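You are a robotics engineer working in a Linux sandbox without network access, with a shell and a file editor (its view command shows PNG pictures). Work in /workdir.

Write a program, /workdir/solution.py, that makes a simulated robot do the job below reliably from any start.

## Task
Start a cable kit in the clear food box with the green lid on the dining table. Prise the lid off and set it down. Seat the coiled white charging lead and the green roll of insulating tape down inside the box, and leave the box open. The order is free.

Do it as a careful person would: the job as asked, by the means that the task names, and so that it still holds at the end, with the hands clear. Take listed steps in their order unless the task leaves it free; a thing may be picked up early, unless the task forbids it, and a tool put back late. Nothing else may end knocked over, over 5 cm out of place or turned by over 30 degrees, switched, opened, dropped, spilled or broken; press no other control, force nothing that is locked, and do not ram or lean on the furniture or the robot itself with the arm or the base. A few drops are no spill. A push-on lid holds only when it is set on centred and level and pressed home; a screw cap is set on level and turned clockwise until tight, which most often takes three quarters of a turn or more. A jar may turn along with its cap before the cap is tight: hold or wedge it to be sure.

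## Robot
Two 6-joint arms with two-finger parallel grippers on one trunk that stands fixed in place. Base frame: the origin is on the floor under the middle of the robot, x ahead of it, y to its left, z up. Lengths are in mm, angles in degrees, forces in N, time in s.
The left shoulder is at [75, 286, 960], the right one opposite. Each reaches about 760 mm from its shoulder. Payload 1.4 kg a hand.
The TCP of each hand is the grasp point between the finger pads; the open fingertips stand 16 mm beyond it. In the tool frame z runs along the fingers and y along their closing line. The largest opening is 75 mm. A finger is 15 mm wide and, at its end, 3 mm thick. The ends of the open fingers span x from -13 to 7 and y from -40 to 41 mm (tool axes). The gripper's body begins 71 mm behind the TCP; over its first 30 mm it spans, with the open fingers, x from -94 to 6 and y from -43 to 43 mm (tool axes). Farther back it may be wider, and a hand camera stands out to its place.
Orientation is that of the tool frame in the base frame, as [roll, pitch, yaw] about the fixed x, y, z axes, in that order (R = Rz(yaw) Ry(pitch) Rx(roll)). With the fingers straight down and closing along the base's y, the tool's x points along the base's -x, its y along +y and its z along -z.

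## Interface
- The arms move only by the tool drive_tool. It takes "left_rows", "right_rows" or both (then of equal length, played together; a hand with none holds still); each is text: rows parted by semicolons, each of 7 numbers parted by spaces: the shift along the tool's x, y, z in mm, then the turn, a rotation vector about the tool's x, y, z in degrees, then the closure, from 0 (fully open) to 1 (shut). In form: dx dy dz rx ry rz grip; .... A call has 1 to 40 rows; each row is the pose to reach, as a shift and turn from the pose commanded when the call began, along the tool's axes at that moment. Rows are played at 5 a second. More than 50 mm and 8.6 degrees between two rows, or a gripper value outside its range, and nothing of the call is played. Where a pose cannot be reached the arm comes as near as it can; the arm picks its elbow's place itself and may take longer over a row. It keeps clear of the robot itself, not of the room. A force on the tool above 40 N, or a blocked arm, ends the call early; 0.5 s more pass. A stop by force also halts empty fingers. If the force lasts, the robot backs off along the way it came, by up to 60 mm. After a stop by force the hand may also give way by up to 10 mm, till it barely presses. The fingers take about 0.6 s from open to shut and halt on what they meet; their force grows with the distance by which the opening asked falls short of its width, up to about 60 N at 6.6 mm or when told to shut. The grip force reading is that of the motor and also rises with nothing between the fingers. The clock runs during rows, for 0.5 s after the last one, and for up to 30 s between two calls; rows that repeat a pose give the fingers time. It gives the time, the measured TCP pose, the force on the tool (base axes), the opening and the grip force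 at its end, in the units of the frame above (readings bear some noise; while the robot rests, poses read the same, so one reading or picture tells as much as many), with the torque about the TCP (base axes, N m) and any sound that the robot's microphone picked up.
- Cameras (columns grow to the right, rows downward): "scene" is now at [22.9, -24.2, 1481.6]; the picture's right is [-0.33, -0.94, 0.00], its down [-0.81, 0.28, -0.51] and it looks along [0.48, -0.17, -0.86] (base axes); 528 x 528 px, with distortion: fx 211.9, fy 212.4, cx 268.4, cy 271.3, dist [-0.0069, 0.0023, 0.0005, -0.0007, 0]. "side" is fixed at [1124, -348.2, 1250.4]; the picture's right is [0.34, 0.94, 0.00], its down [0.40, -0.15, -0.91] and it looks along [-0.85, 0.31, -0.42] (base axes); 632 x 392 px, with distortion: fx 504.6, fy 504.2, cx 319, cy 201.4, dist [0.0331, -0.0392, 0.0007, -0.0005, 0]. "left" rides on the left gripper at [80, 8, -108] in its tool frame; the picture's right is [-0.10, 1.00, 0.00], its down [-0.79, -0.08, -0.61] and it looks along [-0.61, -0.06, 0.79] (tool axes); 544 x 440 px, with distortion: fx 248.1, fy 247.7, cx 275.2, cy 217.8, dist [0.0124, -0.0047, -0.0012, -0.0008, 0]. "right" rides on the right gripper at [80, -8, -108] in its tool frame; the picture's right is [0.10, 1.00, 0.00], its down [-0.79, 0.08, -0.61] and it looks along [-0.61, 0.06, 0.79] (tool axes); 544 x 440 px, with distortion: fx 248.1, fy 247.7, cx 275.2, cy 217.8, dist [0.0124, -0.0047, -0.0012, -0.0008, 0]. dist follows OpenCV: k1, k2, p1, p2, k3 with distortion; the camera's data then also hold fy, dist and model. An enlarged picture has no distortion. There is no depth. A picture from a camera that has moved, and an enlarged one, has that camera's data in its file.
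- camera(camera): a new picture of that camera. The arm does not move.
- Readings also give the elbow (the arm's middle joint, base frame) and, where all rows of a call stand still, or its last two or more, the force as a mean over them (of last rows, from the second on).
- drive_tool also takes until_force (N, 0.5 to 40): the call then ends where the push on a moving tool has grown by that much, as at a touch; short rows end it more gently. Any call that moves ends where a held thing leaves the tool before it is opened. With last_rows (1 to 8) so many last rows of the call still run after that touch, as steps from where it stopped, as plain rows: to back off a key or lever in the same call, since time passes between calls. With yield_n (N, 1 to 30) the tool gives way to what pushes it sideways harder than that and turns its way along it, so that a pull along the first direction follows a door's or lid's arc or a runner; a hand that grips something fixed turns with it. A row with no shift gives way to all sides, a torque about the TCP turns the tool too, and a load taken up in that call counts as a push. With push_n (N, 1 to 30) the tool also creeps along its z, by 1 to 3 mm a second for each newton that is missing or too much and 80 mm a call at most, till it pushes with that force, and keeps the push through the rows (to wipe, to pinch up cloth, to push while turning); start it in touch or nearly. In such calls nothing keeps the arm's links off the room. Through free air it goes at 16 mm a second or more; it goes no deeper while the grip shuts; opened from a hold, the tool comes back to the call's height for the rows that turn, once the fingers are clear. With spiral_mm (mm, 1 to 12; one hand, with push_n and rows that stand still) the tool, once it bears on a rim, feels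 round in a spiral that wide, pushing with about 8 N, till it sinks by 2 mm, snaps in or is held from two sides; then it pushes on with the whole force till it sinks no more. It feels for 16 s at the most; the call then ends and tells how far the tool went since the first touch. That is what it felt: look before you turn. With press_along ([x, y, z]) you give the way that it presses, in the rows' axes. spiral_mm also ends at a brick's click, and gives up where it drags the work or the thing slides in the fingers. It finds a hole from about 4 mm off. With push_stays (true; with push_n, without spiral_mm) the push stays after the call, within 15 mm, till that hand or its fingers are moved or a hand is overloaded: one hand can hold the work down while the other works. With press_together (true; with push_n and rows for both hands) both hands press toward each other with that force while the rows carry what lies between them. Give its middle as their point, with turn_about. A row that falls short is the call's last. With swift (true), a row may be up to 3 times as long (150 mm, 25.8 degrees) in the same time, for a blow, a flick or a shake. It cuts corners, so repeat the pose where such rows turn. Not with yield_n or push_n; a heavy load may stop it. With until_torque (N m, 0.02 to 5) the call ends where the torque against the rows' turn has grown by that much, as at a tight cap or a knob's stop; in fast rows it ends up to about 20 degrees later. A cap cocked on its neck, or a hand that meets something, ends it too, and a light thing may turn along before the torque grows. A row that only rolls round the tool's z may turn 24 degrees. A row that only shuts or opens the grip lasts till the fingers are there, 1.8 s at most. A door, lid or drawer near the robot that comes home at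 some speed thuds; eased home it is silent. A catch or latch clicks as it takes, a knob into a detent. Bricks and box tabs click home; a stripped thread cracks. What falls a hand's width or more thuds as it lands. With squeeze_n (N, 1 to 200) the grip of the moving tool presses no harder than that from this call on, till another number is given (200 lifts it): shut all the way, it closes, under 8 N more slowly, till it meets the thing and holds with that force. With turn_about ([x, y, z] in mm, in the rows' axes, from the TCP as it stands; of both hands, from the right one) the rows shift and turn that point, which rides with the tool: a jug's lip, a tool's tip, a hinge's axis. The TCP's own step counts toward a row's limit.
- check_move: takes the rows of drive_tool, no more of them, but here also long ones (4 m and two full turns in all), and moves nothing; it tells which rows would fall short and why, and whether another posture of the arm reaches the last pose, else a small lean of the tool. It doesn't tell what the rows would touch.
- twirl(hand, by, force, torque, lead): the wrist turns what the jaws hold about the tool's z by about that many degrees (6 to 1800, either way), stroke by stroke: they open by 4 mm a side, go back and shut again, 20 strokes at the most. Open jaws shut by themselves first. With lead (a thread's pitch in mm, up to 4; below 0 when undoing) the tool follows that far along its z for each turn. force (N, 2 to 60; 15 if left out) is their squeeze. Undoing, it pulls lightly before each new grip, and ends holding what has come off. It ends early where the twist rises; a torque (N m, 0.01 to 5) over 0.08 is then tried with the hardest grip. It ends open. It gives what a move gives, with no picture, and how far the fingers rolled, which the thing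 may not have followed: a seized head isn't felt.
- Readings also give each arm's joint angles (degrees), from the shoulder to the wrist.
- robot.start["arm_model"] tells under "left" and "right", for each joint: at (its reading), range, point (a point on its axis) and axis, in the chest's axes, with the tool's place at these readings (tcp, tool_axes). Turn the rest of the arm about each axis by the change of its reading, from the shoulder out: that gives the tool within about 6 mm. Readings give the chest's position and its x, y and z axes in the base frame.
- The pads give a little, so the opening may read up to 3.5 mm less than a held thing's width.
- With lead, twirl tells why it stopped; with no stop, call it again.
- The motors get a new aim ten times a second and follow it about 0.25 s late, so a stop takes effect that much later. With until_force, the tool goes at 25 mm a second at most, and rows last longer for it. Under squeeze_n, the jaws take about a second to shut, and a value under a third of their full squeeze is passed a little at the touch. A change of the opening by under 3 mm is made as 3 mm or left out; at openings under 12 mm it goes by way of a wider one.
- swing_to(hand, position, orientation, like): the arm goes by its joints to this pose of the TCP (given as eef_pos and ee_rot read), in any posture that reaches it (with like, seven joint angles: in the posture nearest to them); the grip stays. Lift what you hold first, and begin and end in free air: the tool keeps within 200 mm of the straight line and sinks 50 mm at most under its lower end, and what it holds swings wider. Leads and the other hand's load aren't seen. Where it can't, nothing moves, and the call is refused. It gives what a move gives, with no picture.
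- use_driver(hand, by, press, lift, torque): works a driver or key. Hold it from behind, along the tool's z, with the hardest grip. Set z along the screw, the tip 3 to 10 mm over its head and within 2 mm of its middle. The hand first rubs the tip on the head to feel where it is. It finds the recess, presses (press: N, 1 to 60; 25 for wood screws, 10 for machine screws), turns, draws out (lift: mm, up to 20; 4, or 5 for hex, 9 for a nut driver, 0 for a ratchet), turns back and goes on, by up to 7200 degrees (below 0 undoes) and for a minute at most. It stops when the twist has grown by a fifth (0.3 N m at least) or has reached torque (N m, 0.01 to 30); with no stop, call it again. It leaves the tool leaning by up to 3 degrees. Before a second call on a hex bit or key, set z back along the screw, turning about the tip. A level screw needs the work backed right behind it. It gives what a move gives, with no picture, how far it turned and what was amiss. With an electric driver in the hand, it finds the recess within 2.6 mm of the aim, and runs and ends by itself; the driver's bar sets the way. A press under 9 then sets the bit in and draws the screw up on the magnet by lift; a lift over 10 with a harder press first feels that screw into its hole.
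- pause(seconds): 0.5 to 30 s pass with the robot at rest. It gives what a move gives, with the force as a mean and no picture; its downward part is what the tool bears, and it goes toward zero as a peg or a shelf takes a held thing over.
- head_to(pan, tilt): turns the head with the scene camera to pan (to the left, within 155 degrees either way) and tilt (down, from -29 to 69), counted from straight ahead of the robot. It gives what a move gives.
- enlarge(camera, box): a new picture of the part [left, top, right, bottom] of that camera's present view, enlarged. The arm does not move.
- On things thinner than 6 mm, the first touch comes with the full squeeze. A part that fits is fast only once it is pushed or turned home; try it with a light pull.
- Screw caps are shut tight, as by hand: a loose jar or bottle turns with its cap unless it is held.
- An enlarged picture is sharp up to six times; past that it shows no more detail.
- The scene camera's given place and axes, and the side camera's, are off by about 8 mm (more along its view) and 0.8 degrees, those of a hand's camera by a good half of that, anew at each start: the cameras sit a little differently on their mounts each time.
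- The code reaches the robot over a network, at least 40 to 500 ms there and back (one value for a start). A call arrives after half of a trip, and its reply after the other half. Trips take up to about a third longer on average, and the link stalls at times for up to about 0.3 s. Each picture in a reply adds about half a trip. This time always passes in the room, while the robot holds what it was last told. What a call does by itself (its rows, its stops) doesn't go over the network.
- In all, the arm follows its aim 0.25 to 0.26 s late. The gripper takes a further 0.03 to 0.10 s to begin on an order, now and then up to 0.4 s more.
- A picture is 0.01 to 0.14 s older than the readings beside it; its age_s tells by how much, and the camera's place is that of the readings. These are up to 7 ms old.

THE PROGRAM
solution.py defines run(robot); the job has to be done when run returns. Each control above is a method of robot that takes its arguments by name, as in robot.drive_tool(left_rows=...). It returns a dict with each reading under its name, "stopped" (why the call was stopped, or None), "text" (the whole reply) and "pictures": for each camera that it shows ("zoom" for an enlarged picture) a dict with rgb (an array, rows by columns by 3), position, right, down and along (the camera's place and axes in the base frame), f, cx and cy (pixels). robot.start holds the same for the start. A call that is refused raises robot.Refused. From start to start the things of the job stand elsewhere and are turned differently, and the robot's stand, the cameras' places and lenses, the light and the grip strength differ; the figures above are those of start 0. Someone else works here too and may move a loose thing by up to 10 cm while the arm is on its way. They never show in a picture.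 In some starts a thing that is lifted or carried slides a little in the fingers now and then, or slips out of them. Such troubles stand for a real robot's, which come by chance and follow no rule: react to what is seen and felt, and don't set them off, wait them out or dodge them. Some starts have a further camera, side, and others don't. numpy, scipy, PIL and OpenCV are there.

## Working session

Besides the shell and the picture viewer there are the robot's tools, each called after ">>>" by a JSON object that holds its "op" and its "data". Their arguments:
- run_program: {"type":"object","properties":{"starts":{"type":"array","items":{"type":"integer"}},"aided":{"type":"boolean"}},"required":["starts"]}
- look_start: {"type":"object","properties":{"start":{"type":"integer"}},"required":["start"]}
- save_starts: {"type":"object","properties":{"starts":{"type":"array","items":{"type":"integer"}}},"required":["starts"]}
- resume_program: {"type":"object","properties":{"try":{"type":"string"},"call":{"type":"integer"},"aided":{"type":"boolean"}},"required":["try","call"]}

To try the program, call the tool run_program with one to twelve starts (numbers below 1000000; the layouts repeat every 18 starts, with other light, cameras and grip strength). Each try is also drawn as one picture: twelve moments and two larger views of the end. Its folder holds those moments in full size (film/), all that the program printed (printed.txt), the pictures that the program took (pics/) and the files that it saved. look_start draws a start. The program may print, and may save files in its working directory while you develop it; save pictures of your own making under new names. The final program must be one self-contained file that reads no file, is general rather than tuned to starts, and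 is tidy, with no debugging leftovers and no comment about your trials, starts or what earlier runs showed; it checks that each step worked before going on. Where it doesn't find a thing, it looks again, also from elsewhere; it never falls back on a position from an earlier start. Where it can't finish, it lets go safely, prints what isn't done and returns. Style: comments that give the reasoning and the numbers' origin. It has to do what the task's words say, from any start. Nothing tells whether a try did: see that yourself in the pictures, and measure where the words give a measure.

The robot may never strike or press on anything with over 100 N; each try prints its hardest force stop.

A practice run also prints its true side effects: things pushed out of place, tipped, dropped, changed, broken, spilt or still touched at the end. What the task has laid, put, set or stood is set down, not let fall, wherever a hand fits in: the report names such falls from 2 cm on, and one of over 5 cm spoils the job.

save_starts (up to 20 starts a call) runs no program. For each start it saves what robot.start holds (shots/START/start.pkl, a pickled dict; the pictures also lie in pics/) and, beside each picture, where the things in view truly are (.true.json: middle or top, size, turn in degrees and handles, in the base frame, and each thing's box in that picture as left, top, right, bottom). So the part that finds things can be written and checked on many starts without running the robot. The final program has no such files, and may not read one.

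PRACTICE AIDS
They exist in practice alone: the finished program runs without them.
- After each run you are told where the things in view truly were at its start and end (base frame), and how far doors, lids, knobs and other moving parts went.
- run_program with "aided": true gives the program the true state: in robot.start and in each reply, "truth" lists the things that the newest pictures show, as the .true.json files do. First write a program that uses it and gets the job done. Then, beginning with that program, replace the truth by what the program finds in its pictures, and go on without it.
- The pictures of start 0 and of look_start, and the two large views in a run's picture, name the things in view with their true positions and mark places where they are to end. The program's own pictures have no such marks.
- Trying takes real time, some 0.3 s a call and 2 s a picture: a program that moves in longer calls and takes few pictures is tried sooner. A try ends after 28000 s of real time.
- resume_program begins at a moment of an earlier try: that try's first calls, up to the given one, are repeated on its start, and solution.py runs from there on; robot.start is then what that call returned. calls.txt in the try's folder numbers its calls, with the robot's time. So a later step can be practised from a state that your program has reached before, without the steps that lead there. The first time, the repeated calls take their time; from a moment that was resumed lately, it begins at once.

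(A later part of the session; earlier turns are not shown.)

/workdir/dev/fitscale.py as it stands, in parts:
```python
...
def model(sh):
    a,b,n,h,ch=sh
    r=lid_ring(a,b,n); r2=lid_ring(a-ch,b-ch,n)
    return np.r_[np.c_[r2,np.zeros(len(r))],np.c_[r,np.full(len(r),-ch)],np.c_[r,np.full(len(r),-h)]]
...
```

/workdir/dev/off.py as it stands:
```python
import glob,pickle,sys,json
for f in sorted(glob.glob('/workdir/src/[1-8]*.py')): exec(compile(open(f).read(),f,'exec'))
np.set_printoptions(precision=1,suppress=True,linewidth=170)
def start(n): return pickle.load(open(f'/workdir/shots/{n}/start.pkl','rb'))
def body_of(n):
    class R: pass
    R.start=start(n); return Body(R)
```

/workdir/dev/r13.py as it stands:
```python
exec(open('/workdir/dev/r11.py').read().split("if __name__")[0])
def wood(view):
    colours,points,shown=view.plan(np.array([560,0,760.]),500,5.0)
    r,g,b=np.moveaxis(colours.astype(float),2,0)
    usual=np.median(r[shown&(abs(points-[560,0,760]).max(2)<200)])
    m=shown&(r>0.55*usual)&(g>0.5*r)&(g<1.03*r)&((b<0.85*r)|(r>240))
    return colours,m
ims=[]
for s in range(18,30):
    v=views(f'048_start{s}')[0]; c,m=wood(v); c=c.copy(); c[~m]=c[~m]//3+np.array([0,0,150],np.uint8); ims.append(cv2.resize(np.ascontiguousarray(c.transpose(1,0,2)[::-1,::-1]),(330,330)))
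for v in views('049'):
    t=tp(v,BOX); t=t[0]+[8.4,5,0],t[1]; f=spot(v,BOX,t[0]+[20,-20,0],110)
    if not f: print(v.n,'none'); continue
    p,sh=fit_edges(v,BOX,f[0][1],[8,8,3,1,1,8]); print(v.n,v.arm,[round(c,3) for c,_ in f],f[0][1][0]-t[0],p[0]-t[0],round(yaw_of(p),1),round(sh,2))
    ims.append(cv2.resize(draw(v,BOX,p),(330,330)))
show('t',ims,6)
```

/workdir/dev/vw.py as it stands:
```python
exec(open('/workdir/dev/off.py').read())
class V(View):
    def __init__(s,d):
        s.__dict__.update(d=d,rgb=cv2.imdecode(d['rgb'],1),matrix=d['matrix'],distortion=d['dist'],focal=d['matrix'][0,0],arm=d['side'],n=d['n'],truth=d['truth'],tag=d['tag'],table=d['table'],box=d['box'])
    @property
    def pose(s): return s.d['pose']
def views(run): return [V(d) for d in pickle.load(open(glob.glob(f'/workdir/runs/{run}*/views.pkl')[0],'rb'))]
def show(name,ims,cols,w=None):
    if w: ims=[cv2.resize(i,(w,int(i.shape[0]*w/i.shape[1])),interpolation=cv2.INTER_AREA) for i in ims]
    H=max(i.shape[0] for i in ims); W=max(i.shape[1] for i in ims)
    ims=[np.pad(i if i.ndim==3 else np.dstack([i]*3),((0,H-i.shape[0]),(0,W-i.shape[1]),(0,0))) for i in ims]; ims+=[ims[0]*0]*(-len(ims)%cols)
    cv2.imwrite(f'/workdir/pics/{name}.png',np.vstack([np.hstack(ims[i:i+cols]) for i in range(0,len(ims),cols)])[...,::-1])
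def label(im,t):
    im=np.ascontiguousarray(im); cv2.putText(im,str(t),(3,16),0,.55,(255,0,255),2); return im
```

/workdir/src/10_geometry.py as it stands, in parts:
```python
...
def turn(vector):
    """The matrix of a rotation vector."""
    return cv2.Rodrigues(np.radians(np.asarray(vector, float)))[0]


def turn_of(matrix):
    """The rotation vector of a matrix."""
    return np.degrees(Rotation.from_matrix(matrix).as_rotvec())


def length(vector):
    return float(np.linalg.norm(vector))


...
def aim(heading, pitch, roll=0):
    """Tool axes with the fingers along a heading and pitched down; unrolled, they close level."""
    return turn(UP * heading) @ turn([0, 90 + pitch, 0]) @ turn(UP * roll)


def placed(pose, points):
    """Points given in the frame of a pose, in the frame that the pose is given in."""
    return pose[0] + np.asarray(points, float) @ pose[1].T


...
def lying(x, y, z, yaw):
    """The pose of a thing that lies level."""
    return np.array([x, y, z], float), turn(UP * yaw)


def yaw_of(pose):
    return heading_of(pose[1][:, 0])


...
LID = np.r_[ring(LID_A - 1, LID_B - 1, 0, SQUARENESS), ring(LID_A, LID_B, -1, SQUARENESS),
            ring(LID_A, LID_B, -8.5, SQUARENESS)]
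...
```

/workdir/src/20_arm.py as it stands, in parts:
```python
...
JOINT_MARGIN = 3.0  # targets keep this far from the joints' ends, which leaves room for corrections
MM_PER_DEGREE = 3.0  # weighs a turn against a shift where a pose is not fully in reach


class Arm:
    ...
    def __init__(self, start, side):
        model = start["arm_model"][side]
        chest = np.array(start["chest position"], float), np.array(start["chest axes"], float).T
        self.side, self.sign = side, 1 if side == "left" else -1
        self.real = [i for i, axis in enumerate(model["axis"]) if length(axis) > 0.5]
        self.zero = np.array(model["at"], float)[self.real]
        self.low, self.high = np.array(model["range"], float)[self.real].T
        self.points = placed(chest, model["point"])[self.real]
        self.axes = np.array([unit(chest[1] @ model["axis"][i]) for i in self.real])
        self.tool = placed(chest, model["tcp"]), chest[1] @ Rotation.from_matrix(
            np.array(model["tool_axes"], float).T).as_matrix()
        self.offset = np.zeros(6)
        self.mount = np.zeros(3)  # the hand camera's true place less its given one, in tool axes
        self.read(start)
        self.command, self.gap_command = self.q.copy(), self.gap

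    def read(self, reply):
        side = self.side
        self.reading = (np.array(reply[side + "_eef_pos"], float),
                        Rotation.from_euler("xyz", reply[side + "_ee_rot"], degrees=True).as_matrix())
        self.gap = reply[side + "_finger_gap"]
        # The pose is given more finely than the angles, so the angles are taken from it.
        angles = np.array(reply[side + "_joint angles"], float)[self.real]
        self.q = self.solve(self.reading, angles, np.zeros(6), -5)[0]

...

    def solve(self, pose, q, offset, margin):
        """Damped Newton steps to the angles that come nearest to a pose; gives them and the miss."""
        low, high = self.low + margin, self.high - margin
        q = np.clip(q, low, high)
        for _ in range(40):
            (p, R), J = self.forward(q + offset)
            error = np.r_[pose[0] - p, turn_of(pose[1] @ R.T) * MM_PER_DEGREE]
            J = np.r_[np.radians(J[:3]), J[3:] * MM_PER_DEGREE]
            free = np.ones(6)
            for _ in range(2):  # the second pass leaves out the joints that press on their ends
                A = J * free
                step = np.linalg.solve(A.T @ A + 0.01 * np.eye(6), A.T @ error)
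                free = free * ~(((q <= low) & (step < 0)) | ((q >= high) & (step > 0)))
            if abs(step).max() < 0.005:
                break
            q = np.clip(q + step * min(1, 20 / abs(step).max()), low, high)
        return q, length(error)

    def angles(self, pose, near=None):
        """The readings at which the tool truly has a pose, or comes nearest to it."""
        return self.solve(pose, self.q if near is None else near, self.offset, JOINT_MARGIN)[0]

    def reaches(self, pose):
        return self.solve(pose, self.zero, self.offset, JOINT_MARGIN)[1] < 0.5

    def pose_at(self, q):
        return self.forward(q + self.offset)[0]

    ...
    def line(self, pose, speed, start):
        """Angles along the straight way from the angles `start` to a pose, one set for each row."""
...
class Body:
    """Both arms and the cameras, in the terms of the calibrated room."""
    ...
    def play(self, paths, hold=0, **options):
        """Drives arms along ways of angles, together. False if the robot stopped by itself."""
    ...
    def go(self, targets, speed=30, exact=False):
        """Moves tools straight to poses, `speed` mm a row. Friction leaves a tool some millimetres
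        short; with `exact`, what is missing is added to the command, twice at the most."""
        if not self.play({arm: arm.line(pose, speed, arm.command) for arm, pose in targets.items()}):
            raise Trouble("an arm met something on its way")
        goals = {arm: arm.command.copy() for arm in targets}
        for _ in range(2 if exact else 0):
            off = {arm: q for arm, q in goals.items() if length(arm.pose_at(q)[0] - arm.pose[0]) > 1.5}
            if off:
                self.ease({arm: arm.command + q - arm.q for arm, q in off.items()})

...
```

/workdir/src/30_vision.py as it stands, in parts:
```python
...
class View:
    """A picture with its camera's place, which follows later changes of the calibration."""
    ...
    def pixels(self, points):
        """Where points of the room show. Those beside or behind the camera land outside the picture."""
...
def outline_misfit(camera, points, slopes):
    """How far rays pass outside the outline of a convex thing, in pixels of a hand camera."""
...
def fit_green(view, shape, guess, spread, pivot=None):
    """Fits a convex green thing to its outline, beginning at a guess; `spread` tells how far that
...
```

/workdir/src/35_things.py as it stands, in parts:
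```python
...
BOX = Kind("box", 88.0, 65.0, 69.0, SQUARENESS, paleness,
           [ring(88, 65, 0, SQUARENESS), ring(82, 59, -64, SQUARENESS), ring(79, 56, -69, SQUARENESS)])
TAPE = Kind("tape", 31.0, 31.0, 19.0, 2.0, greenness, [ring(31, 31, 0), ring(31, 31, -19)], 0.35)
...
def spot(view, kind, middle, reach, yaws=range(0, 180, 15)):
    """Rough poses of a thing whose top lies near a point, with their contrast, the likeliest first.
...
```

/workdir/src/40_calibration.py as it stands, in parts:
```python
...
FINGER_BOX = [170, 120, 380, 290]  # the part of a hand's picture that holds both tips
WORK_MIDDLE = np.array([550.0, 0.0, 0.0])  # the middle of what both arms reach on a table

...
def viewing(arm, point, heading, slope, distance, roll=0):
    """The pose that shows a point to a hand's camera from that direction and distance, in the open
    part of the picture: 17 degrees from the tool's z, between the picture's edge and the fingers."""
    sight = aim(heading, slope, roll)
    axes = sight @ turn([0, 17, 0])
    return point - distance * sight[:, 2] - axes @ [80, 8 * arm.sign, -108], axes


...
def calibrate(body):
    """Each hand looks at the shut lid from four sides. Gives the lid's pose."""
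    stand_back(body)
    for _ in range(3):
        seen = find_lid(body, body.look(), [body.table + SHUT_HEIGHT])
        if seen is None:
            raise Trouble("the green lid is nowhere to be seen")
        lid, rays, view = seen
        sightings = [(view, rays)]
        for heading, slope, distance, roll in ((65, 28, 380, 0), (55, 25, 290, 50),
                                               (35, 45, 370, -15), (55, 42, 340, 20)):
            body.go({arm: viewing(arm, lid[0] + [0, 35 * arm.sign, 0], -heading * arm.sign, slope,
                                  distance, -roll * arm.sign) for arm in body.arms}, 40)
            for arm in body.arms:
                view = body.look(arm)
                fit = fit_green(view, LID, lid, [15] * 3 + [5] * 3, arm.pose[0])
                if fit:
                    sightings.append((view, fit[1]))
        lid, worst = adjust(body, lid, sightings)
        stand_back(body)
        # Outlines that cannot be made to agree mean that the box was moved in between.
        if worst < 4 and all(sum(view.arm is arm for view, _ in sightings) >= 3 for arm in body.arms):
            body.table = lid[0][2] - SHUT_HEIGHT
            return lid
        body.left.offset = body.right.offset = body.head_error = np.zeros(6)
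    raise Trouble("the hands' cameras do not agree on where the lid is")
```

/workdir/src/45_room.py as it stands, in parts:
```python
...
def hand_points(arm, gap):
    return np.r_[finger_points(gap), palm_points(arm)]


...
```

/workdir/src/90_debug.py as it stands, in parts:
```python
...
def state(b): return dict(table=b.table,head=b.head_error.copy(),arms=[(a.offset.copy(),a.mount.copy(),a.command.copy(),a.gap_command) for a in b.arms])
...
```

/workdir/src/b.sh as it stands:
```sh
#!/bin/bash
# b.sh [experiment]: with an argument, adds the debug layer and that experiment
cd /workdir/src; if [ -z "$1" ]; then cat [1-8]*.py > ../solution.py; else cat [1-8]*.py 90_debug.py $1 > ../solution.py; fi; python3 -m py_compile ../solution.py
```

```bash
cd /workdir/dev; cat > c1.py <<'E'
exec(open('/workdir/dev/vw.py').read())
def load(run):
    d=glob.glob(f'/workdir/runs/{run}*')[0]
    keep,lid,st=pickle.load(open(d+'/cal.pkl','rb')); s0=pickle.load(open(d+'/state.pkl','rb'))[0]
    class R: start=s0
    b=Body(R); b.table=st['table']; b.head_error=st['head']
    for a,(o,m,c,g) in zip(b.arms,st['arms']): a.offset,a.mount=o,m
    vs=[]
    for k in keep:
        v=View.__new__(View); v.__dict__.update(k); v.body=b; v.rgb=cv2.imdecode(k['rgb'],1); v.arm={'left':b.left,'right':b.right,None:None}[k['side']]; vs.append(v)
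    return b,lid,vs
if __name__=='__main__':
    b,lid,vs=load('054_start23'); print(b.left.low,b.left.high)
    ims=[]
    for v in vs:
        if v.tag!='mount' and v.arm is b.right or v.tag=='extra' and len(ims)<16:
            f=fit_green(v,LID,lid,[10]*3+[4]*3,v.pose[0]); im=v.rgb.copy()
            for pose,col in ((lid,(0,0,255)),(f and f[0],(255,0,0))):
                if pose: cv2.polylines(im,[(cv2.convexHull(v.pixels(placed(pose,LID)).astype(np.float32))*16).astype(np.int32)],True,col,1,cv2.LINE_AA,4)
            ims.append(label(im,f'{v.n} {v.side}'))
    show('t',ims,6,340)
E
python3 c1.py
```

```text
[-148.  -88.    2.  -88.    2. -118.] [173. 118. 175.  88. 178. 118.]
```

View /workdir/pics/t.png

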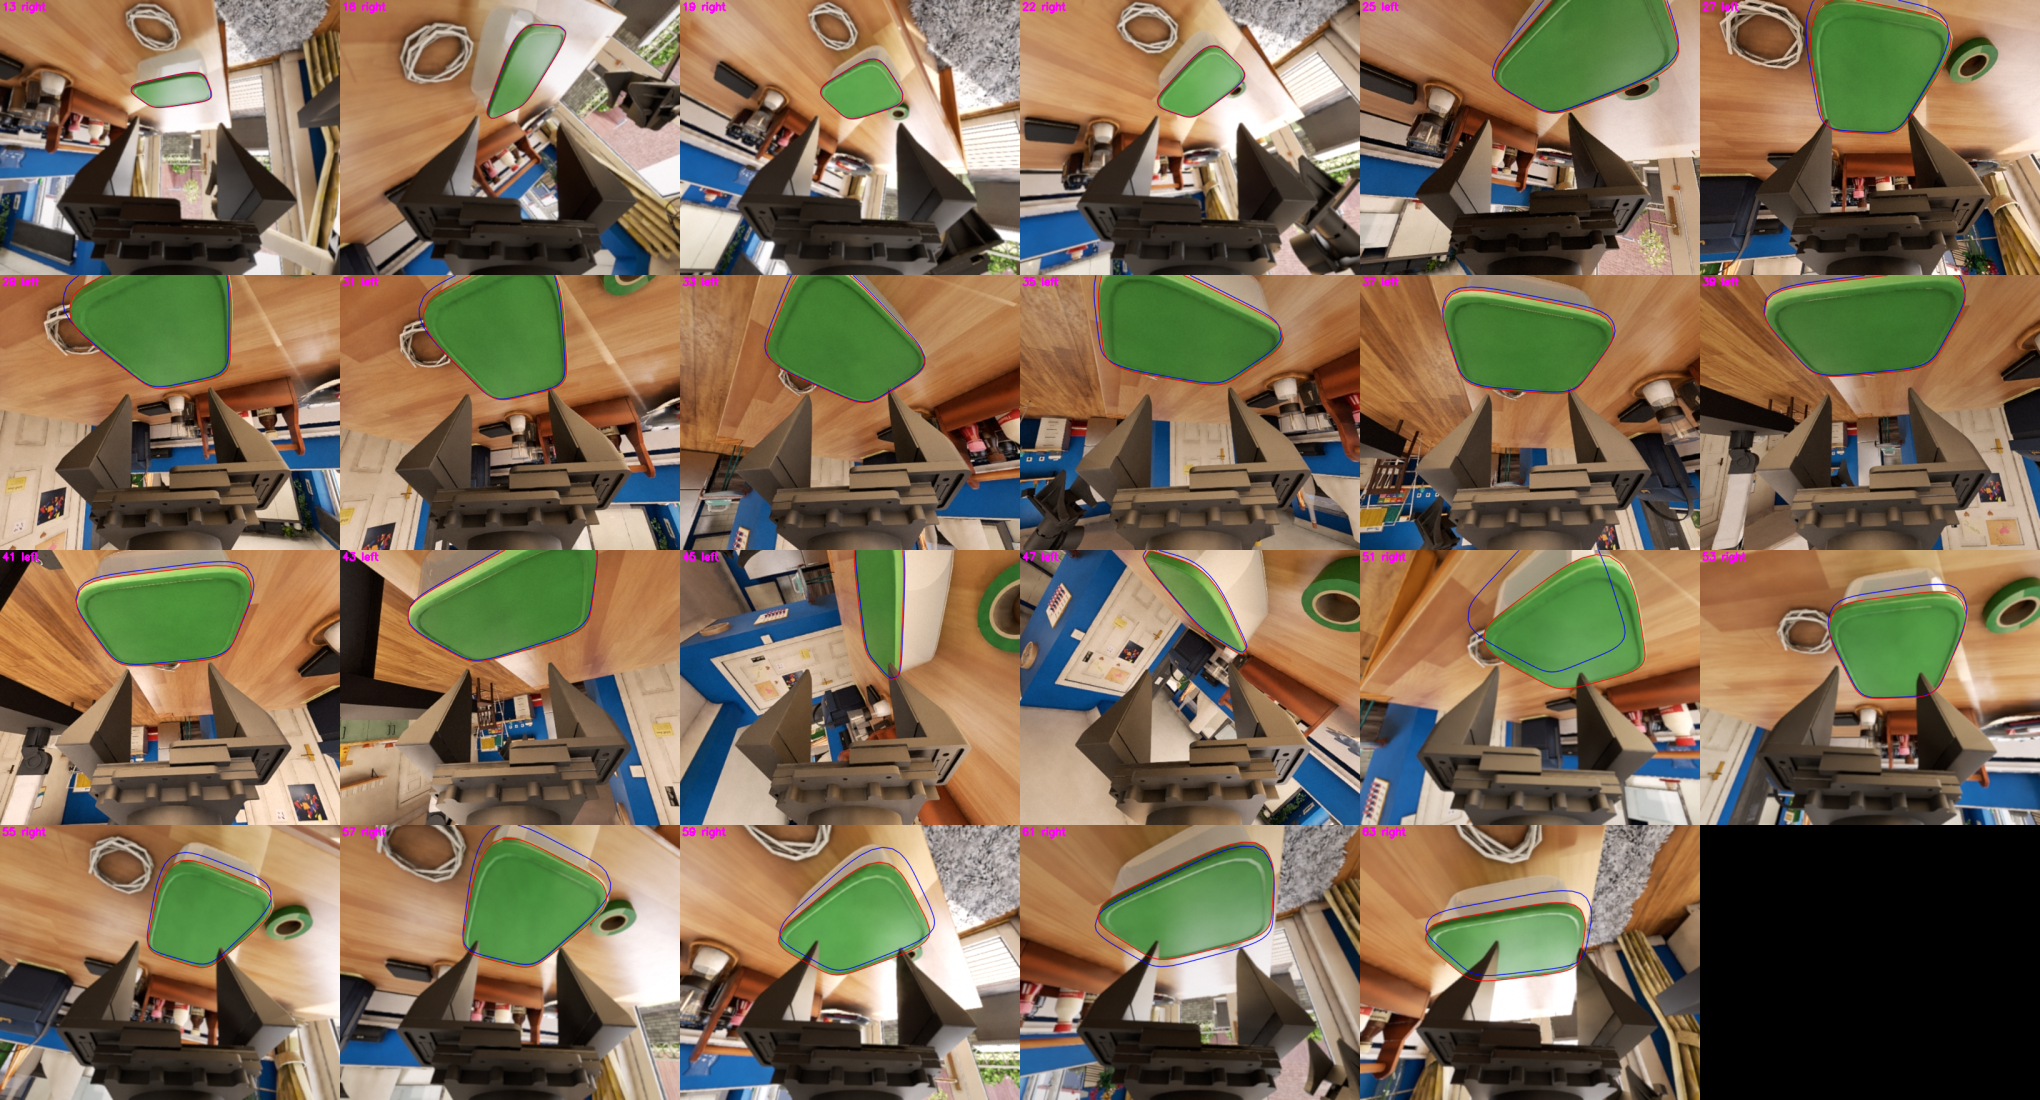

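```bash
cd /workdir/dev; cat > c2.py <<'E'
exec(open('/workdir/dev/c1.py').read().split("if __name__")[0])
rows=[]
for r in (5,0,21,23):
    b,lid,vs=load(f'054_start{r}')
    for v in vs:
        if v.tag=='extra':
            f=fit_green(v,LID,lid,[10]*3+[4]*3,v.pose[0])
            rows.append((v.cmd[2],r,v.n,v.side,v.q[2],length(v.arm.pose_at(v.q)[0]-v.arm.pose_at(v.cmd)[0]),length(f[0][0]-lid[0]) if f else -1, v.cmd[3]))
for x in sorted(rows)[:60]: print('cmd %.0f s%d n%d %s read %.0f lag %.0f err %.1f j4 %.0f'%x)
E
python3 c2.py; sed -n 45,56p ../runs/054_start23/calls.txt | cut -c1-300
```

```text
cmd 5 s0 n29 left read 24 lag 10 err 3.1 j4 85
cmd 5 s0 n37 left read 26 lag 3 err 4.6 j4 83
cmd 5 s5 n55 right read 23 lag 2 err 7.6 j4 85
cmd 5 s5 n57 right read 21 lag 7 err 11.6 j4 76
cmd 5 s21 n35 left read 22 lag 5 err 9.3 j4 73
cmd 5 s23 n55 right read 20 lag 9 err 7.1 j4 85
cmd 5 s23 n57 right read 20 lag 13 err 8.2 j4 75
cmd 5 s23 n61 right read 25 lag 24 err 9.6 j4 72
cmd 6 s21 n43 left read 25 lag 1 err 7.8 j4 85
cmd 7 s23 n25 left read 19 lag 7 err 4.5 j4 85
cmd 7 s23 n63 right read 23 lag 21 err 11.8 j4 79
cmd 7 s21 n37 left read 23 lag 9 err 8.7 j4 79
cmd 8 s23 n53 right read 21 lag 8 err 4.1 j4 83
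cmd 8 s5 n53 right read 21 lag 2 err 10.5 j4 82
cmd 8 s0 n51 right read 24 lag 5 err 20.8 j4 85
cmd 8 s23 n59 right read 22 lag 15 err 10.7 j4 75
cmd 9 s21 n33 left read 22 lag 7 err 8.0 j4 76
cmd 10 s0 n27 left read 18 lag 4 err 3.7 j4 83
cmd 11 s5 n25 left read 21 lag 6 err 3.7 j4 85
cmd 11 s23 n51 right read 25 lag 8 err 35.0 j4 85
cmd 12 s5 n51 right read 20 lag 8 err 46.9 j4 85
cmd 12 s21 n41 left read 18 lag 7 err 11.1 j4 80
cmd 13 s0 n31 left read 19 lag 4 err 3.3 j4 73
cmd 14 s21 n39 left read 17 lag 6 err 6.3 j4 74
cmd 19 s0 n67 right read 19 lag 5 err 15.8 j4 85
cmd 23 s21 n51 right read 21 lag 17 err 37.2 j4 85
cmd 25 s5 n43 left read 25 lag 2 err 3.6 j4 85
cmd 25 s0 n33 left read 26 lag 6 err 2.4 j4 69
cmd 25 s0 n39 left read 27 lag 8 err 3.2 j4 70
cmd 25 s0 n41 left read 28 lag 7 err 4.9 j4 75
cmd 25 s0 n43 left read 23 lag 6 err 3.8 j4 76
cmd 25 s0 n69 right read 27 lag 1 err 2.6 j4 85
cmd 26 s23 n43 left read 25 lag 3 err 2.8 j4 85
cmd 26 s21 n69 right read 27 lag 12 err 2.3 j4 85
cmd 27 s21 n31 left read 30 lag 3 err 5.1 j4 65
cmd 28 s5 n41 left read 28 lag 4 err 4.0 j4 80
cmd 28 s0 n25 left read 24 lag 3 err 3.9 j4 75
cmd 28 s0 n71 right read 30 lag 2 err 1.0 j4 85
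cmd 28 s21 n27 left read 29 lag 6 err 3.7 j4 73
cmd 29 s23 n41 left read 32 lag 4 err 3.2 j4 79
cmd 31 s5 n45 left read 31 lag 8 err 3.3 j4 85
cmd 31 s23 n45 left read 30 lag 7 err 3.1 j4 85
cmd 33 s21 n25 left read 32 lag 6 err 2.4 j4 74
cmd 33 s21 n71 right read 33 lag 5 err 2.0 j4 85
cmd 34 s21 n67 right read 35 lag 1 err 4.7 j4 77
cmd 38 s0 n53 right read 40 lag 5 err 22.0 j4 72
cmd 39 s0 n63 right read 40 lag 4 err 3.0 j4 71
cmd 42 s0 n65 right read 43 lag 5 err 2.1 j4 70
cmd 43 s5 n27 left read 43 lag 7 err 4.6 j4 68
cmd 45 s23 n27 left read 43 lag 6 err 5.7 j4 67
cmd 45 s5 n37 left read 45 lag 4 err 3.3 j4 66
cmd 46 s23 n37 left read 47 lag 4 err 2.7 j4 66
cmd 47 s21 n53 right read 46 lag 3 err 7.6 j4 65
cmd 49 s21 n63 right read 49 lag 4 err 4.4 j4 65
cmd 49 s5 n39 left read 49 lag 2 err 3.2 j4 65
cmd 49 s23 n39 left read 50 lag 3 err 2.1 j4 65
cmd 51 s21 n65 right read 51 lag 4 err 3.0 j4 64
cmd 53 s0 n59 right read 54 lag 4 err 1.7 j4 59
cmd 55 s0 n45 left read 54 lag 8 err 1.9 j4 41
cmd 57 s5 n33 left read 57 lag 4 err 1.3 j4 56
45 49.1 s camera
46 51.5 s drive_tool
47 51.7 s camera
48 52.8 s drive_tool
49 55.0 s drive_tool
50 58.4 s drive_tool
51 58.5 s camera
52 60.6 s drive_tool
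53 60.8 s camera
54 62.9 s drive_tool
55 63.1 s camera
56 64.5 s drive_tool
```

```bash
cd /workdir/src; cat > x23.py <<'E'
def run(robot):
    print(robot.start.get('text','')[:600])
    for i in range(14):
        r=robot.camera(camera='right') if i%4==0 else robot.check_move(right_rows='0 0 0 0 0 0 0') if 0 else robot.pause(seconds=0.5)
        print(r.get('time'),r.get('right_eef_pos'),r.get('right_joint angles'),r.get('right_wrist_force'),r['pictures']['right'].get('age_s') if i%4==0 else '')
E
./b.sh x23.py
```

```text
(no output)
```

>>> {"op": "resume_program", "data": {"try": "054_start23", "call": 50}}

```text
start 23: the program ran to its end; ended at 71 s after 14 calls; force stops 0; side effects: none; picture: runs/055_start23/film.png
truly, at the start (base frame, mm): food box middle [530.0, 50.0, 795.0], turned 0.0 degrees; coiled charging lead middle [512.0, -82.0, 771.0], turned 33.0 degrees; food box top [530.0, 50.0, 764.0], turned 0.0 degrees; insulating tape middle [505.0, 199.0, 769.0], turned 36.0 degrees; lid middle [530.0, 50.0, 828.0], turned 0.0 degrees
truly, at the end (base frame, mm): food box middle [530.0, 50.0, 795.0], turned 0.0 degrees; coiled charging lead middle [512.0, -82.0, 771.0], turned 33.0 degrees; food box top [530.0, 50.0, 764.0], turned 0.0 degrees; insulating tape middle [505.0, 199.0, 769.0], turned 36.0 degrees; lid middle [530.0, 50.0, 828.0], turned 0.0 degrees; salt mill top middle [853.0, -44.0, 881.0], turned to 0.0 degrees (shut 0.0, open 360.0); salt mill middle [853.0, -44.0, 810.0], turned -90.0 degrees; lid middle [903.0, 68.0, 886.0], turned -30.0 degrees; chilli sauce bottle middle [903.0, 68.0, 829.0], turned -30.0 degrees; lid middle [902.0, 153.0, 921.0], turned -40.0 degrees; mayonnaise bottle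 middle [902.0, 153.0, 847.0], turned -40.0 degrees; mill tray middle [898.0, -38.0, 767.0], turned -82.0 degrees
truly, parts that move: salt mill top turns from 0 (shut) to 360 (open) degrees: 0 at the start, 0 to 0 on the way, 0 at the end; pepper mill top turns from 0 (shut) to 360 (open) degrees: 0 at the start, 0 to 0 on the way, 0 at the end
time: 58.4
left_eef_pos: [344.4, 410.5, 983.5]
left_ee_rot: [177.1, 32.0, 147.4]
left_wrist_force: [1.7, -0.1, -1.0]
left_torque: [-0.01, -0.04, 0.0]
left_finger_gap: 74.5
left_grasp_force: 0.0
left_joint angles: [-28.9, -5.7, 0.0, 110.7, 55.6, 63.8, -56.1]
left_elbow: [55.1, 297.2, 1222.8]
right_eef_pos: [488.2, 58.8, 907.7]
right_ee_rot: [165.9, 28.4, 131.3]
right_wrist_force: [-0.9, -1.2, -0.9]
right_torque: [0.06, -0.03, 0.04]
right_finger_gap: 74.9
right_grasp_force: 0.0
right_joint angles: [44.1, 63.6, 0.0, 25.2, 76.6, 118.2, 85.5]
right_elbow: [244.0, -122.1, 1077.0]
right joints allow 
None None None None 0.108
59.7 [485.7, 56.9, 907.1] [44.1, 63.5, 0.0, 25.5, 77.3, 118.2, 85.5] [-7.1, -7.5, -1.6] 
60.8 [485.8, 57.0, 907.1] [44.1, 63.5, 0.0, 25.5, 77.3, 118.2, 85.5] [-6.9, -7.9, -1.2] 
62.0 [485.8, 57.0, 907.1] [44.1, 63.5, 0.0, 25.5, 77.3, 118.2, 85.5] [-6.7, -7.7, -2.3] 
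None None None None 0.115
63.3 [485.8, 57.1, 907.1] [44.1, 63.5, 0.0, 25.5, 77.3, 118.2, 85.5] [-6.0, -7.6, -1.0] 
64.5 [485.8, 57.1, 907.1] [44.1, 63.5, 0.0, 25.4, 77.3, 118.2, 85.5] [-5.8, -7.2, -1.7] 
65.7 [485.8, 57.1, 907.1] [44.1, 63.5, 0.0, 25.4, 77.3, 118.2, 85.5] [-7.0, -7.6, -0.7] 
None None None None 0.119
67.0 [485.8, 57.2, 907.1] [44.1, 63.5, 0.0, 25.4, 77.3, 118.2, 85.5] [-5.5, -6.4, -0.5] 
68.2 [485.8, 57.2, 907.0] [44.1, 63.5, 0.0, 25.4, 77.3, 118.2, 85.5] [-5.7, -7.3, -1.0] 
69.3 [485.8, 57.2, 907.0] [44.1, 63.6, 0.0, 25.4, 77.3, 118.2, 85.5] [-5.5, -6.2, -0.6] 
None None None None 0.116
70.7 [485.9, 57.3, 907.0] [44.1, 63.6, 0.0, 25.4, 77.3, 118.2, 85.5] [-5.6, -5.8, 0.0]
```

```bash
cd /workdir/dev; cat > c3.py <<'E'
exec(open('/workdir/dev/c1.py').read().split("if __name__")[0])
def adjust2(body, lid, sightings, mount=False):
    m0=[a.mount.copy() for a in body.arms]
    def apply(x):
        body.left.offset, body.right.offset, body.head_error = x[:6], x[6:12], x[12:18]
        body.left.mount,body.right.mount=m0[0]+x[22:25],m0[1]+x[25:28]
        return lying(*(lid[0] + x[18:21]), yaw_of(lid) + x[21])
    def misfits(x):
        points = placed(apply(x), LID)
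        return [outline_misfit(view.pose, points, rays[::3]) for view, rays in sightings]
    spread = np.array([1.5, 1.5, 1.5, 3, 3, 3] * 2 + [8, 8, 20] + [0.8] * 3 + [25, 25, 4, 3]+[mount or .001]*6)
    weights = [(0.5 if view.arm else 4.0) * np.sqrt(30 / len(rays)) for view, rays in sightings]
    fit = least_squares(lambda x: np.concatenate([w * d for w, d in zip(weights, misfits(x))] + [x / spread]),np.zeros(28), x_scale=spread, max_nfev=25)
    return apply(fit.x), [np.sqrt(np.mean(d ** 2)) for d in misfits(fit.x)]
for r in (5,0,21,23):
    b,lid,vs=load(f'054_start{r}'); m0=[a.mount.copy() for a in b.arms]
    S=[]
    for v in vs:
        if v.tag=='mount' or v.focal<300 and not v.arm: continue
        f=fit_green(v,LID,lid,[10]*3+[4]*3,v.pose[0]) if v.arm else fit_green(v,LID,lid,[30,30,30,.5,.5,10])
        if f: S.append((v,f[1]))
    cal=[s for s in S if s[0].tag=='cal']; L=[s for s in S if s[0].tag=='extra' and s[0].side=='left']
    if r==21: L.pop(10)
    def report(name,use,mount=False):
        for a,m in zip(b.arms,m0): a.mount=m
        l,res=adjust2(b,lid,use,mount); e=[]
        for v,rays in L:
            x=least_squares(lambda x:np.r_[outline_misfit(v.pose,placed((l[0]+x[:3],turn(x[3:])@l[1]),LID),rays),x[3:]*.3],np.zeros(6)).x; e.append(length(x[:3]))
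        print(r,name,np.array(e),'rms %.1f'%np.sqrt(np.mean(np.square(e))),b.left.offset,b.left.mount-m0[0],l[0],'worst %.1f'%max(res))
    report('std ',cal); report('+2  ',cal+[L[3],L[7]]); report('+2m ',cal+[L[3],L[7]],2); report('all ',cal+L); report('allm',cal+L,2)
E
python3 c3.py
```

```text
5 std  [3.6 4.6 3.9 3.  1.3 2.8 3.5 3.3 4.2 3.9 3.7 1.4] rms 3.4 [-1.4 -0.5 -0.   1.5 -4.6  1.4] [ 0. -0. -0.] [527.9  42.1 836.5] worst 0.9
5 +2   [2.4 2.5 1.9 2.1 2.2 0.9 4.2 2.2 4.4 2.3 2.6 1.5] rms 2.6 [-1.3 -0.2  0.2  0.8 -4.9  1.5] [ 0. -0. -0.] [529.   40.1 836.1] worst 2.0
5 +2m  [2.9 1.6 1.7 0.7 0.9 1.5 2.7 0.8 2.8 1.  2.2 1.3] rms 1.8 [-1.4  0.3 -0.6  1.6 -4.7  1.3] [ 2.2 -0.  -1.3] [527.4  43.  834.8] worst 1.0
5 all  [1.7 2.8 1.8 2.4 2.2 0.1 3.7 2.  3.6 1.5 2.9 3.7] rms 2.6 [-1.3 -0.3  0.9  0.  -4.9  2.2] [ 0. -0. -0.] [529.3  39.2 835.1] worst 3.0
5 allm [1.1 1.4 1.3 1.1 1.  0.8 2.4 1.2 2.1 1.3 2.5 1.9] rms 1.6 [-1.5  0.3  0.4  0.6 -4.6  1.2] [ 1.6 -1.2 -2. ] [527.6  43.8 831.5] worst 1.9
0 std  [3.9 3.6 3.1 3.3 2.3 2.3 4.7 3.4 5.1 4.2 1.6 2.4] rms 3.5 [-0.7 -0.4  0.1  0.1  1.2  4.9] [0. 0. 0.] [539.9 -45.4 833.6] worst 1.1
0 +2   [2.1 3.  1.6 2.4 1.8 1.3 4.7 2.3 4.8 3.8 0.9 3.6] rms 3.0 [-0.7 -0.3  0.5 -0.8  0.8  5.5] [ 0. -0. -0.] [541.1 -47.7 835.2] worst 2.0
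0 +2m  [3.6 1.1 2.4 0.6 0.8 1.4 3.2 0.5 2.8 1.3 1.8 3.3] rms 2.2 [-0.7 -0.1 -0.1 -0.1  1.2  5.1] [ 2.9 -0.5 -1. ] [538.7 -43.6 833.3] worst 0.8
0 all  [2.1 3.2 1.4 2.9 1.8 1.3 4.6 2.1 4.7 3.6 1.3 2.7] rms 2.9 [-0.8 -0.4  0.3 -0.6  0.7  5.1] [ 0. -0. -0.] [541.7 -47.3 837.8] worst 3.4
0 allm [1.5 1.  1.2 2.1 1.  1.3 2.6 0.2 2.4 1.3 1.2 2.4] rms 1.7 [-0.8 -0.1 -0.1 -0.1  1.   5.3] [ 2.7  0.8 -0.7] [539.7 -44.8 834.1] worst 2.4
21 std  [ 2.4  3.8  5.   5.3  8.2  9.6  8.9  6.3 11.3  8.   3.1] rms 7.1 [-0.4 -0.4 -0.1  2.8 -0.4 -0.3] [ 0. -0.  0.] [525.4 -50.9 838.4] worst 0.8
21 +2   [ 4.   3.9  5.8  5.3  7.5  9.1  9.2  5.7 11.6  9.1  3.5] rms 7.3 [-0.2 -0.2 -0.6  3.2 -0.4 -1.5] [ 0.  0. -0.] [526.4 -52.7 837.7] worst 3.6
21 +2m  [ 5.3  5.   5.8  5.5  7.7  9.3  9.4  5.6 12.3 10.3  2.3] rms 7.7 [-0.1 -0.1 -0.9  3.6 -0.5 -0.9] [ 1.4  2.1 -0.8] [524.6 -51.5 838.4] worst 3.3
21 all  [ 3.6  3.6  1.4  0.9  2.6  3.8  4.2 10.2  5.3  2.1  1.9] rms 4.3 [-0.1  0.2 -1.4  3.3 -0.8  1.1] [ 0. -0. -0.] [526.5 -58.5 843.4] worst 13.1
21 allm [1.6 2.3 1.3 1.4 2.2 3.5 3.2 9.7 4.9 2.4 3.4] rms 4.0 [-0.1 -0.1 -1.4  3.9 -0.7  0.7] [ 3.2 -0.5  1.9] [523.9 -55.6 841.7] worst 13.1
23 std  [4.4 5.7 5.6 4.2 3.  4.  2.6 2.  3.2 2.9 3.  3.4] rms 3.8 [-1.9  0.2 -0.1  1.1 -4.3  0.4] [ 0.  0. -0.] [530.2  46.3 832.2] worst 0.7
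23 +2   [2.8 3.6 2.7 2.5 3.3 1.6 4.  2.2 4.7 2.4 1.9 3.1] rms 3.0 [-1.7  0.4  0.1  0.3 -4.7  0.7] [ 0. -0. -0.] [532.4  43.1 832.3] worst 2.0
23 +2m  [3.  1.1 2.6 0.9 1.9 2.4 2.4 0.5 3.  1.2 2.1 1.1] rms 2.0 [-1.7  0.9 -0.9  1.3 -4.6  0.9] [ 2.4  0.9 -1.3] [530.7  45.2 831.9] worst 1.1
23 all  [2.9 3.9 2.  2.7 3.3 0.4 4.  2.3 4.6 2.  2.5 5. ] rms 3.2 [-1.9  0.   0.8 -0.3 -4.8  0.8] [ 0.  0. -0.] [533.4  43.9 832.9] worst 3.5
23 allm [1.5 1.2 1.5 0.8 1.4 1.4 1.8 0.7 2.1 1.2 2.  2.7] rms 1.6 [-1.9  0.6  0.2  0.4 -4.5  0.7] [ 2.7  0.2 -1.8] [530.5  47.4 828.9] worst 2.2
```

```bash
cd /workdir/src; cat > ed.py <<'E'
def sub(f,a,b):
    s=open(f).read(); assert s.count(a)==1,(f,a,s.count(a)); open(f,'w').write(s.replace(a,b))
E
python3 - <<'E'
from ed import sub
f='20_arm.py'
sub(f,'''MM_PER_DEGREE = 3.0  # weighs a turn against a shift where a pose is not fully in reach
''','''LEAST_BEND = 28.0  # of the elbow: a straighter arm swings about, and its force reading runs wild
MM_PER_DEGREE = 0.5  # where a pose is not fully in reach, the tool's turn gives way before its place
''')
sub(f,'''        self.low, self.high = np.array(model["range"], float)[self.real].T
''','''        self.low, self.high = np.array(model["range"], float)[self.real].T
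        self.usable = self.low + JOINT_MARGIN, self.high - JOINT_MARGIN
        self.usable[0][2] = LEAST_BEND
''')
sub(f,'self.solve(self.reading, angles, np.zeros(6), -5)[0]','self.solve(self.reading, angles, np.zeros(6), self.low - 5, self.high + 5)[0]')
sub(f,'def solve(self, pose, q, offset, margin):','def solve(self, pose, q, offset, low, high):')
sub(f,'''        low, high = self.low + margin, self.high - margin
        q = np.clip(q, low, high)''','''        q = np.clip(q, low, high)''')
sub(f,'self.offset, JOINT_MARGIN)[0]','self.offset, *self.usable)[0]')
sub(f,'self.offset, JOINT_MARGIN)[1] < 0.5','self.offset, *self.usable)[1] < 0.5')
sub(f,'''short; with `exact`, what is missing is added to the command, twice at the most."""
        if not self.play({arm: arm.line(pose, speed, arm.command) for arm, pose in targets.items()}):''','''short; with `exact`, what is missing is added to the command, twice at the most."""
        paths = {arm: arm.line(pose, speed, arm.command) for arm, pose in targets.items()}
        if not self.play(paths, hold=3 if speed >= 15 else 1):  # a soft arm needs time to come to rest''')
f='40_calibration.py'
sub(f,'''        for heading, slope, distance, roll in ((65, 28, 380, 0), (55, 25, 290, 50),
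                                               (35, 45, 370, -15), (55, 42, 340, 20)):
            body.go({arm: viewing(arm, lid[0] + [0, 35 * arm.sign, 0], -heading * arm.sign, slope,''','''        for heading, slope, distance, roll in STANCES:
            body.go({arm: viewing(arm, lid[0] + [0, 45 * arm.sign, 0], -heading * arm.sign, slope,''')
sub(f,'''WORK_MIDDLE =''','''# Heading, slope, distance and roll of the looks at the lid. They span the postures of the job.
STANCES = ((65, 28, 380, 0), (55, 25, 290, 50), (88, 38, 250, 0), (55, 42, 340, 20), (35, 45, 370, -15),
           (20, 42, 270, 0))
WORK_MIDDLE =''')
sub(f,'from four sides','from several sides')
sub(f,'>= 3 for arm','>= 4 for arm')
E
cd ../dev; cat > c4.py <<'E'
exec(open('/workdir/dev/vw.py').read())
from scipy.spatial.distance import cdist
import time
b=body_of(0); a=b.left
for z in (785,880):
    print(z,[(r,max([p for p in range(20,90) if a.reaches((np.array([60+r*.87,300-r*.5,z]),aim(-30,p)))],default=0)) for r in range(450,740,30)])
for x,y in ((480,50),(530,0),(580,-50),(580,50)):
    o=[]
    for h,s,d,r in STANCES:
        P=[];m=[]
        for a in b.arms:
            pose=viewing(a,np.array([x,y+45*a.sign,833]),-h*a.sign,s,d,-r*a.sign); q=a.angles(pose,a.zero); got=a.pose_at(q)
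            P.append(placed(got,hand_points(a,75))); m.append('%.0f/%.0f'%(length(got[0]-pose[0]),length(turn_of(got[1].T@pose[1]))))
        o.append(f"{cdist(*P).min():.0f} z{min(p[:,2].min() for p in P):.0f} {' '.join(m)}")
    print(x,y,' | '.join(o))
E
python3 c4.py; python3 r13.py | tail -20
```

```text
785 [(450, 89), (480, 89), (510, 84), (540, 77), (570, 70), (600, 63), (630, 55), (660, 48), (690, 39), (720, 29)]
880 [(450, 89), (480, 86), (510, 79), (540, 72), (570, 65), (600, 58), (630, 51), (660, 44), (690, 36), (720, 27)]
480 50 352 z975 0/0 0/0 | 266 z893 0/0 0/0 | 135 z927 0/0 0/0 | 191 z982 0/0 0/0 | 42 z1010 0/0 0/0 | 0 z945 0/0 0/0
530 0 352 z975 0/0 0/0 | 266 z893 0/0 0/0 | 135 z927 0/0 0/0 | 191 z982 0/0 0/0 | 42 z1010 0/0 0/0 | 0 z945 0/0 0/0
580 -50 352 z975 0/0 0/0 | 266 z893 0/0 0/0 | 152 z922 0/7 4/12 | 191 z982 0/0 0/0 | 42 z1010 0/0 0/0 | 0 z945 0/0 0/0
580 50 352 z975 0/0 0/0 | 266 z893 0/0 0/0 | 152 z922 4/12 0/7 | 191 z982 0/0 0/0 | 42 z1010 0/0 0/0 | 0 z945 0/0 0/0Traceback (most recent call last):
  File "/workdir/dev/r13.py", line 10, in <module>
    v=views(f'048_start{s}')[0]; c,m=wood(v); c=c.copy(); c[~m]=c[~m]//3+np.array([0,0,150],np.uint8); ims.append(cv2.resize(np.ascontiguousarray(c.transpose(1,0,2)[::-1,::-1]),(330,330)))
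                                     ~~~~^^^
  File "/workdir/dev/r13.py", line 3, in wood
    colours,points,shown=view.plan(np.array([560,0,760.]),500,5.0)
                         ~~~~~~~~~^^^^^^^^^^^^^^^^^^^^^^^^^^^^^^^^
TypeError: View.plan() missing 1 required positional argument: 'grain'
```

```bash
cd /workdir/src; python3 - <<'E'
from ed import sub
f='40_calibration.py'
sub(f,'''        for heading, slope, distance, roll in STANCES:
            body.go({arm: viewing(arm, lid[0] + [0, 45 * arm.sign, 0], -heading * arm.sign, slope,''','''        for aside, heading, slope, distance, roll in STANCES:
            body.go({arm: viewing(arm, lid[0] + [0, aside * arm.sign, 0], -heading * arm.sign, slope,''')
sub(f,'''# Heading, slope, distance and roll of the looks at the lid. They span the postures of the job.
STANCES = ((65, 28, 380, 0), (55, 25, 290, 50), (88, 38, 250, 0), (55, 42, 340, 20), (35, 45, 370, -15),
           (20, 42, 270, 0))
''','''# The looks at the lid: how far beside its middle they aim, and their heading, slope, distance and
# roll. They span the postures of the job, and keep the two hands 7 cm apart.
STANCES = ((35, 65, 28, 380, 0), (35, 55, 25, 290, 50), (35, 88, 38, 250, 0), (35, 55, 42, 340, 20),
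           (60, 35, 45, 370, -15), (90, 8, 42, 280, 0))
''')
E
cd ../dev; sed -i 's/for h,s,d,r in STANCES/for w,h,s,d,r in STANCES/; s/y+45\*a.sign/y+w*a.sign/' c4.py; python3 c4.py | tail -4; cat > s4.py <<'E'
exec(open('/workdir/dev/r11.py').read().split("if __name__")[0])
for r in ('052_start0','052_start5'):
    fits=pickle.load(open(glob.glob(f'/workdir/runs/{r}*/scenes.pkl')[0],'rb'))[1]
    for k in (BOX,TAPE):
      o=[]
      for v in views(r):
        f=[x for x in fits if x[0]==v.n and x[1]==k.name]
        if f and v.tag in('search','close_in'):
            c=spot(v,k,f[0][2][0],100); o.append('/'.join('%.2f'%s for s,_ in c[:2])+':%.2f'%f[0][4])
      print(k.name,o)
E
python3 s4.py
```

```text
480 50 332 z975 0/0 0/0 | 246 z893 0/0 0/0 | 115 z927 0/0 0/0 | 171 z982 0/0 0/0 | 72 z1010 0/0 0/0 | 58 z952 0/0 0/0
530 0 332 z975 0/0 0/0 | 246 z893 0/0 0/0 | 115 z927 0/0 0/0 | 171 z982 0/0 0/0 | 72 z1010 0/0 0/0 | 58 z952 0/0 0/0
580 -50 332 z975 0/0 0/0 | 246 z893 0/0 0/0 | 117 z923 0/8 0/4 | 171 z982 0/0 0/0 | 72 z1010 0/0 0/0 | 58 z952 0/0 0/0
580 50 332 z975 0/0 0/0 | 246 z893 0/0 0/0 | 117 z923 0/4 0/8 | 171 z982 0/0 0/0 | 72 z1010 0/0 0/0 | 58 z952 0/0 0/0
box ['0.15:1.00', '0.16/0.02:1.00', '0.16:1.00', '0.16/0.03:1.00', '0.14/0.03:1.00', '0.13:1.00', '0.14/0.02:1.00']
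tape ['0.47/0.03:0.99', '0.50/0.03:0.98', '0.49/0.03:0.99', '0.49/0.03:0.98', '0.49/0.03:0.98', '0.54/0.02:0.99', '0.46/0.02:0.99', '0.51:1.00', '0.47/0.02:0.98', '0.50/0.02:0.98', '0.49/0.02:0.99', '0.53/0.07:1.00', '0.45/0.02:0.94', '0.29/0.03:0.81', '0.45/0.02:0.97', '0.51/0.02:0.99', '0.27/0.05:0.85', '0.22/0.05:0.83', '0.25/0.03:0.66']
box ['0.19/0.07:1.00', '0.20:1.00', '0.19:1.00', '0.23/0.05:1.00', '0.21/0.04:1.00', '0.21/0.04:1.00', '0.21/0.03:1.00', '0.21/0.07:1.00']
tape ['0.49/0.02:1.00', '0.50:1.00', '0.45/0.03:0.99', '0.46/0.03:0.99', '0.46/0.03:0.99', '0.46/0.03:0.99', '0.46/0.03:1.00', '0.50/0.02:0.99', '0.45/0.04:0.97', '0.45/0.04:0.96', '0.46/0.03:1.00', '0.51/0.02:0.99', '0.40/0.02:0.96', '0.45/0.02:0.97', '0.46/0.03:1.00', '0.46/0.03:1.00', '0.50:0.99', '0.45:0.97', '0.47:0.97', '0.19:0.72']
```

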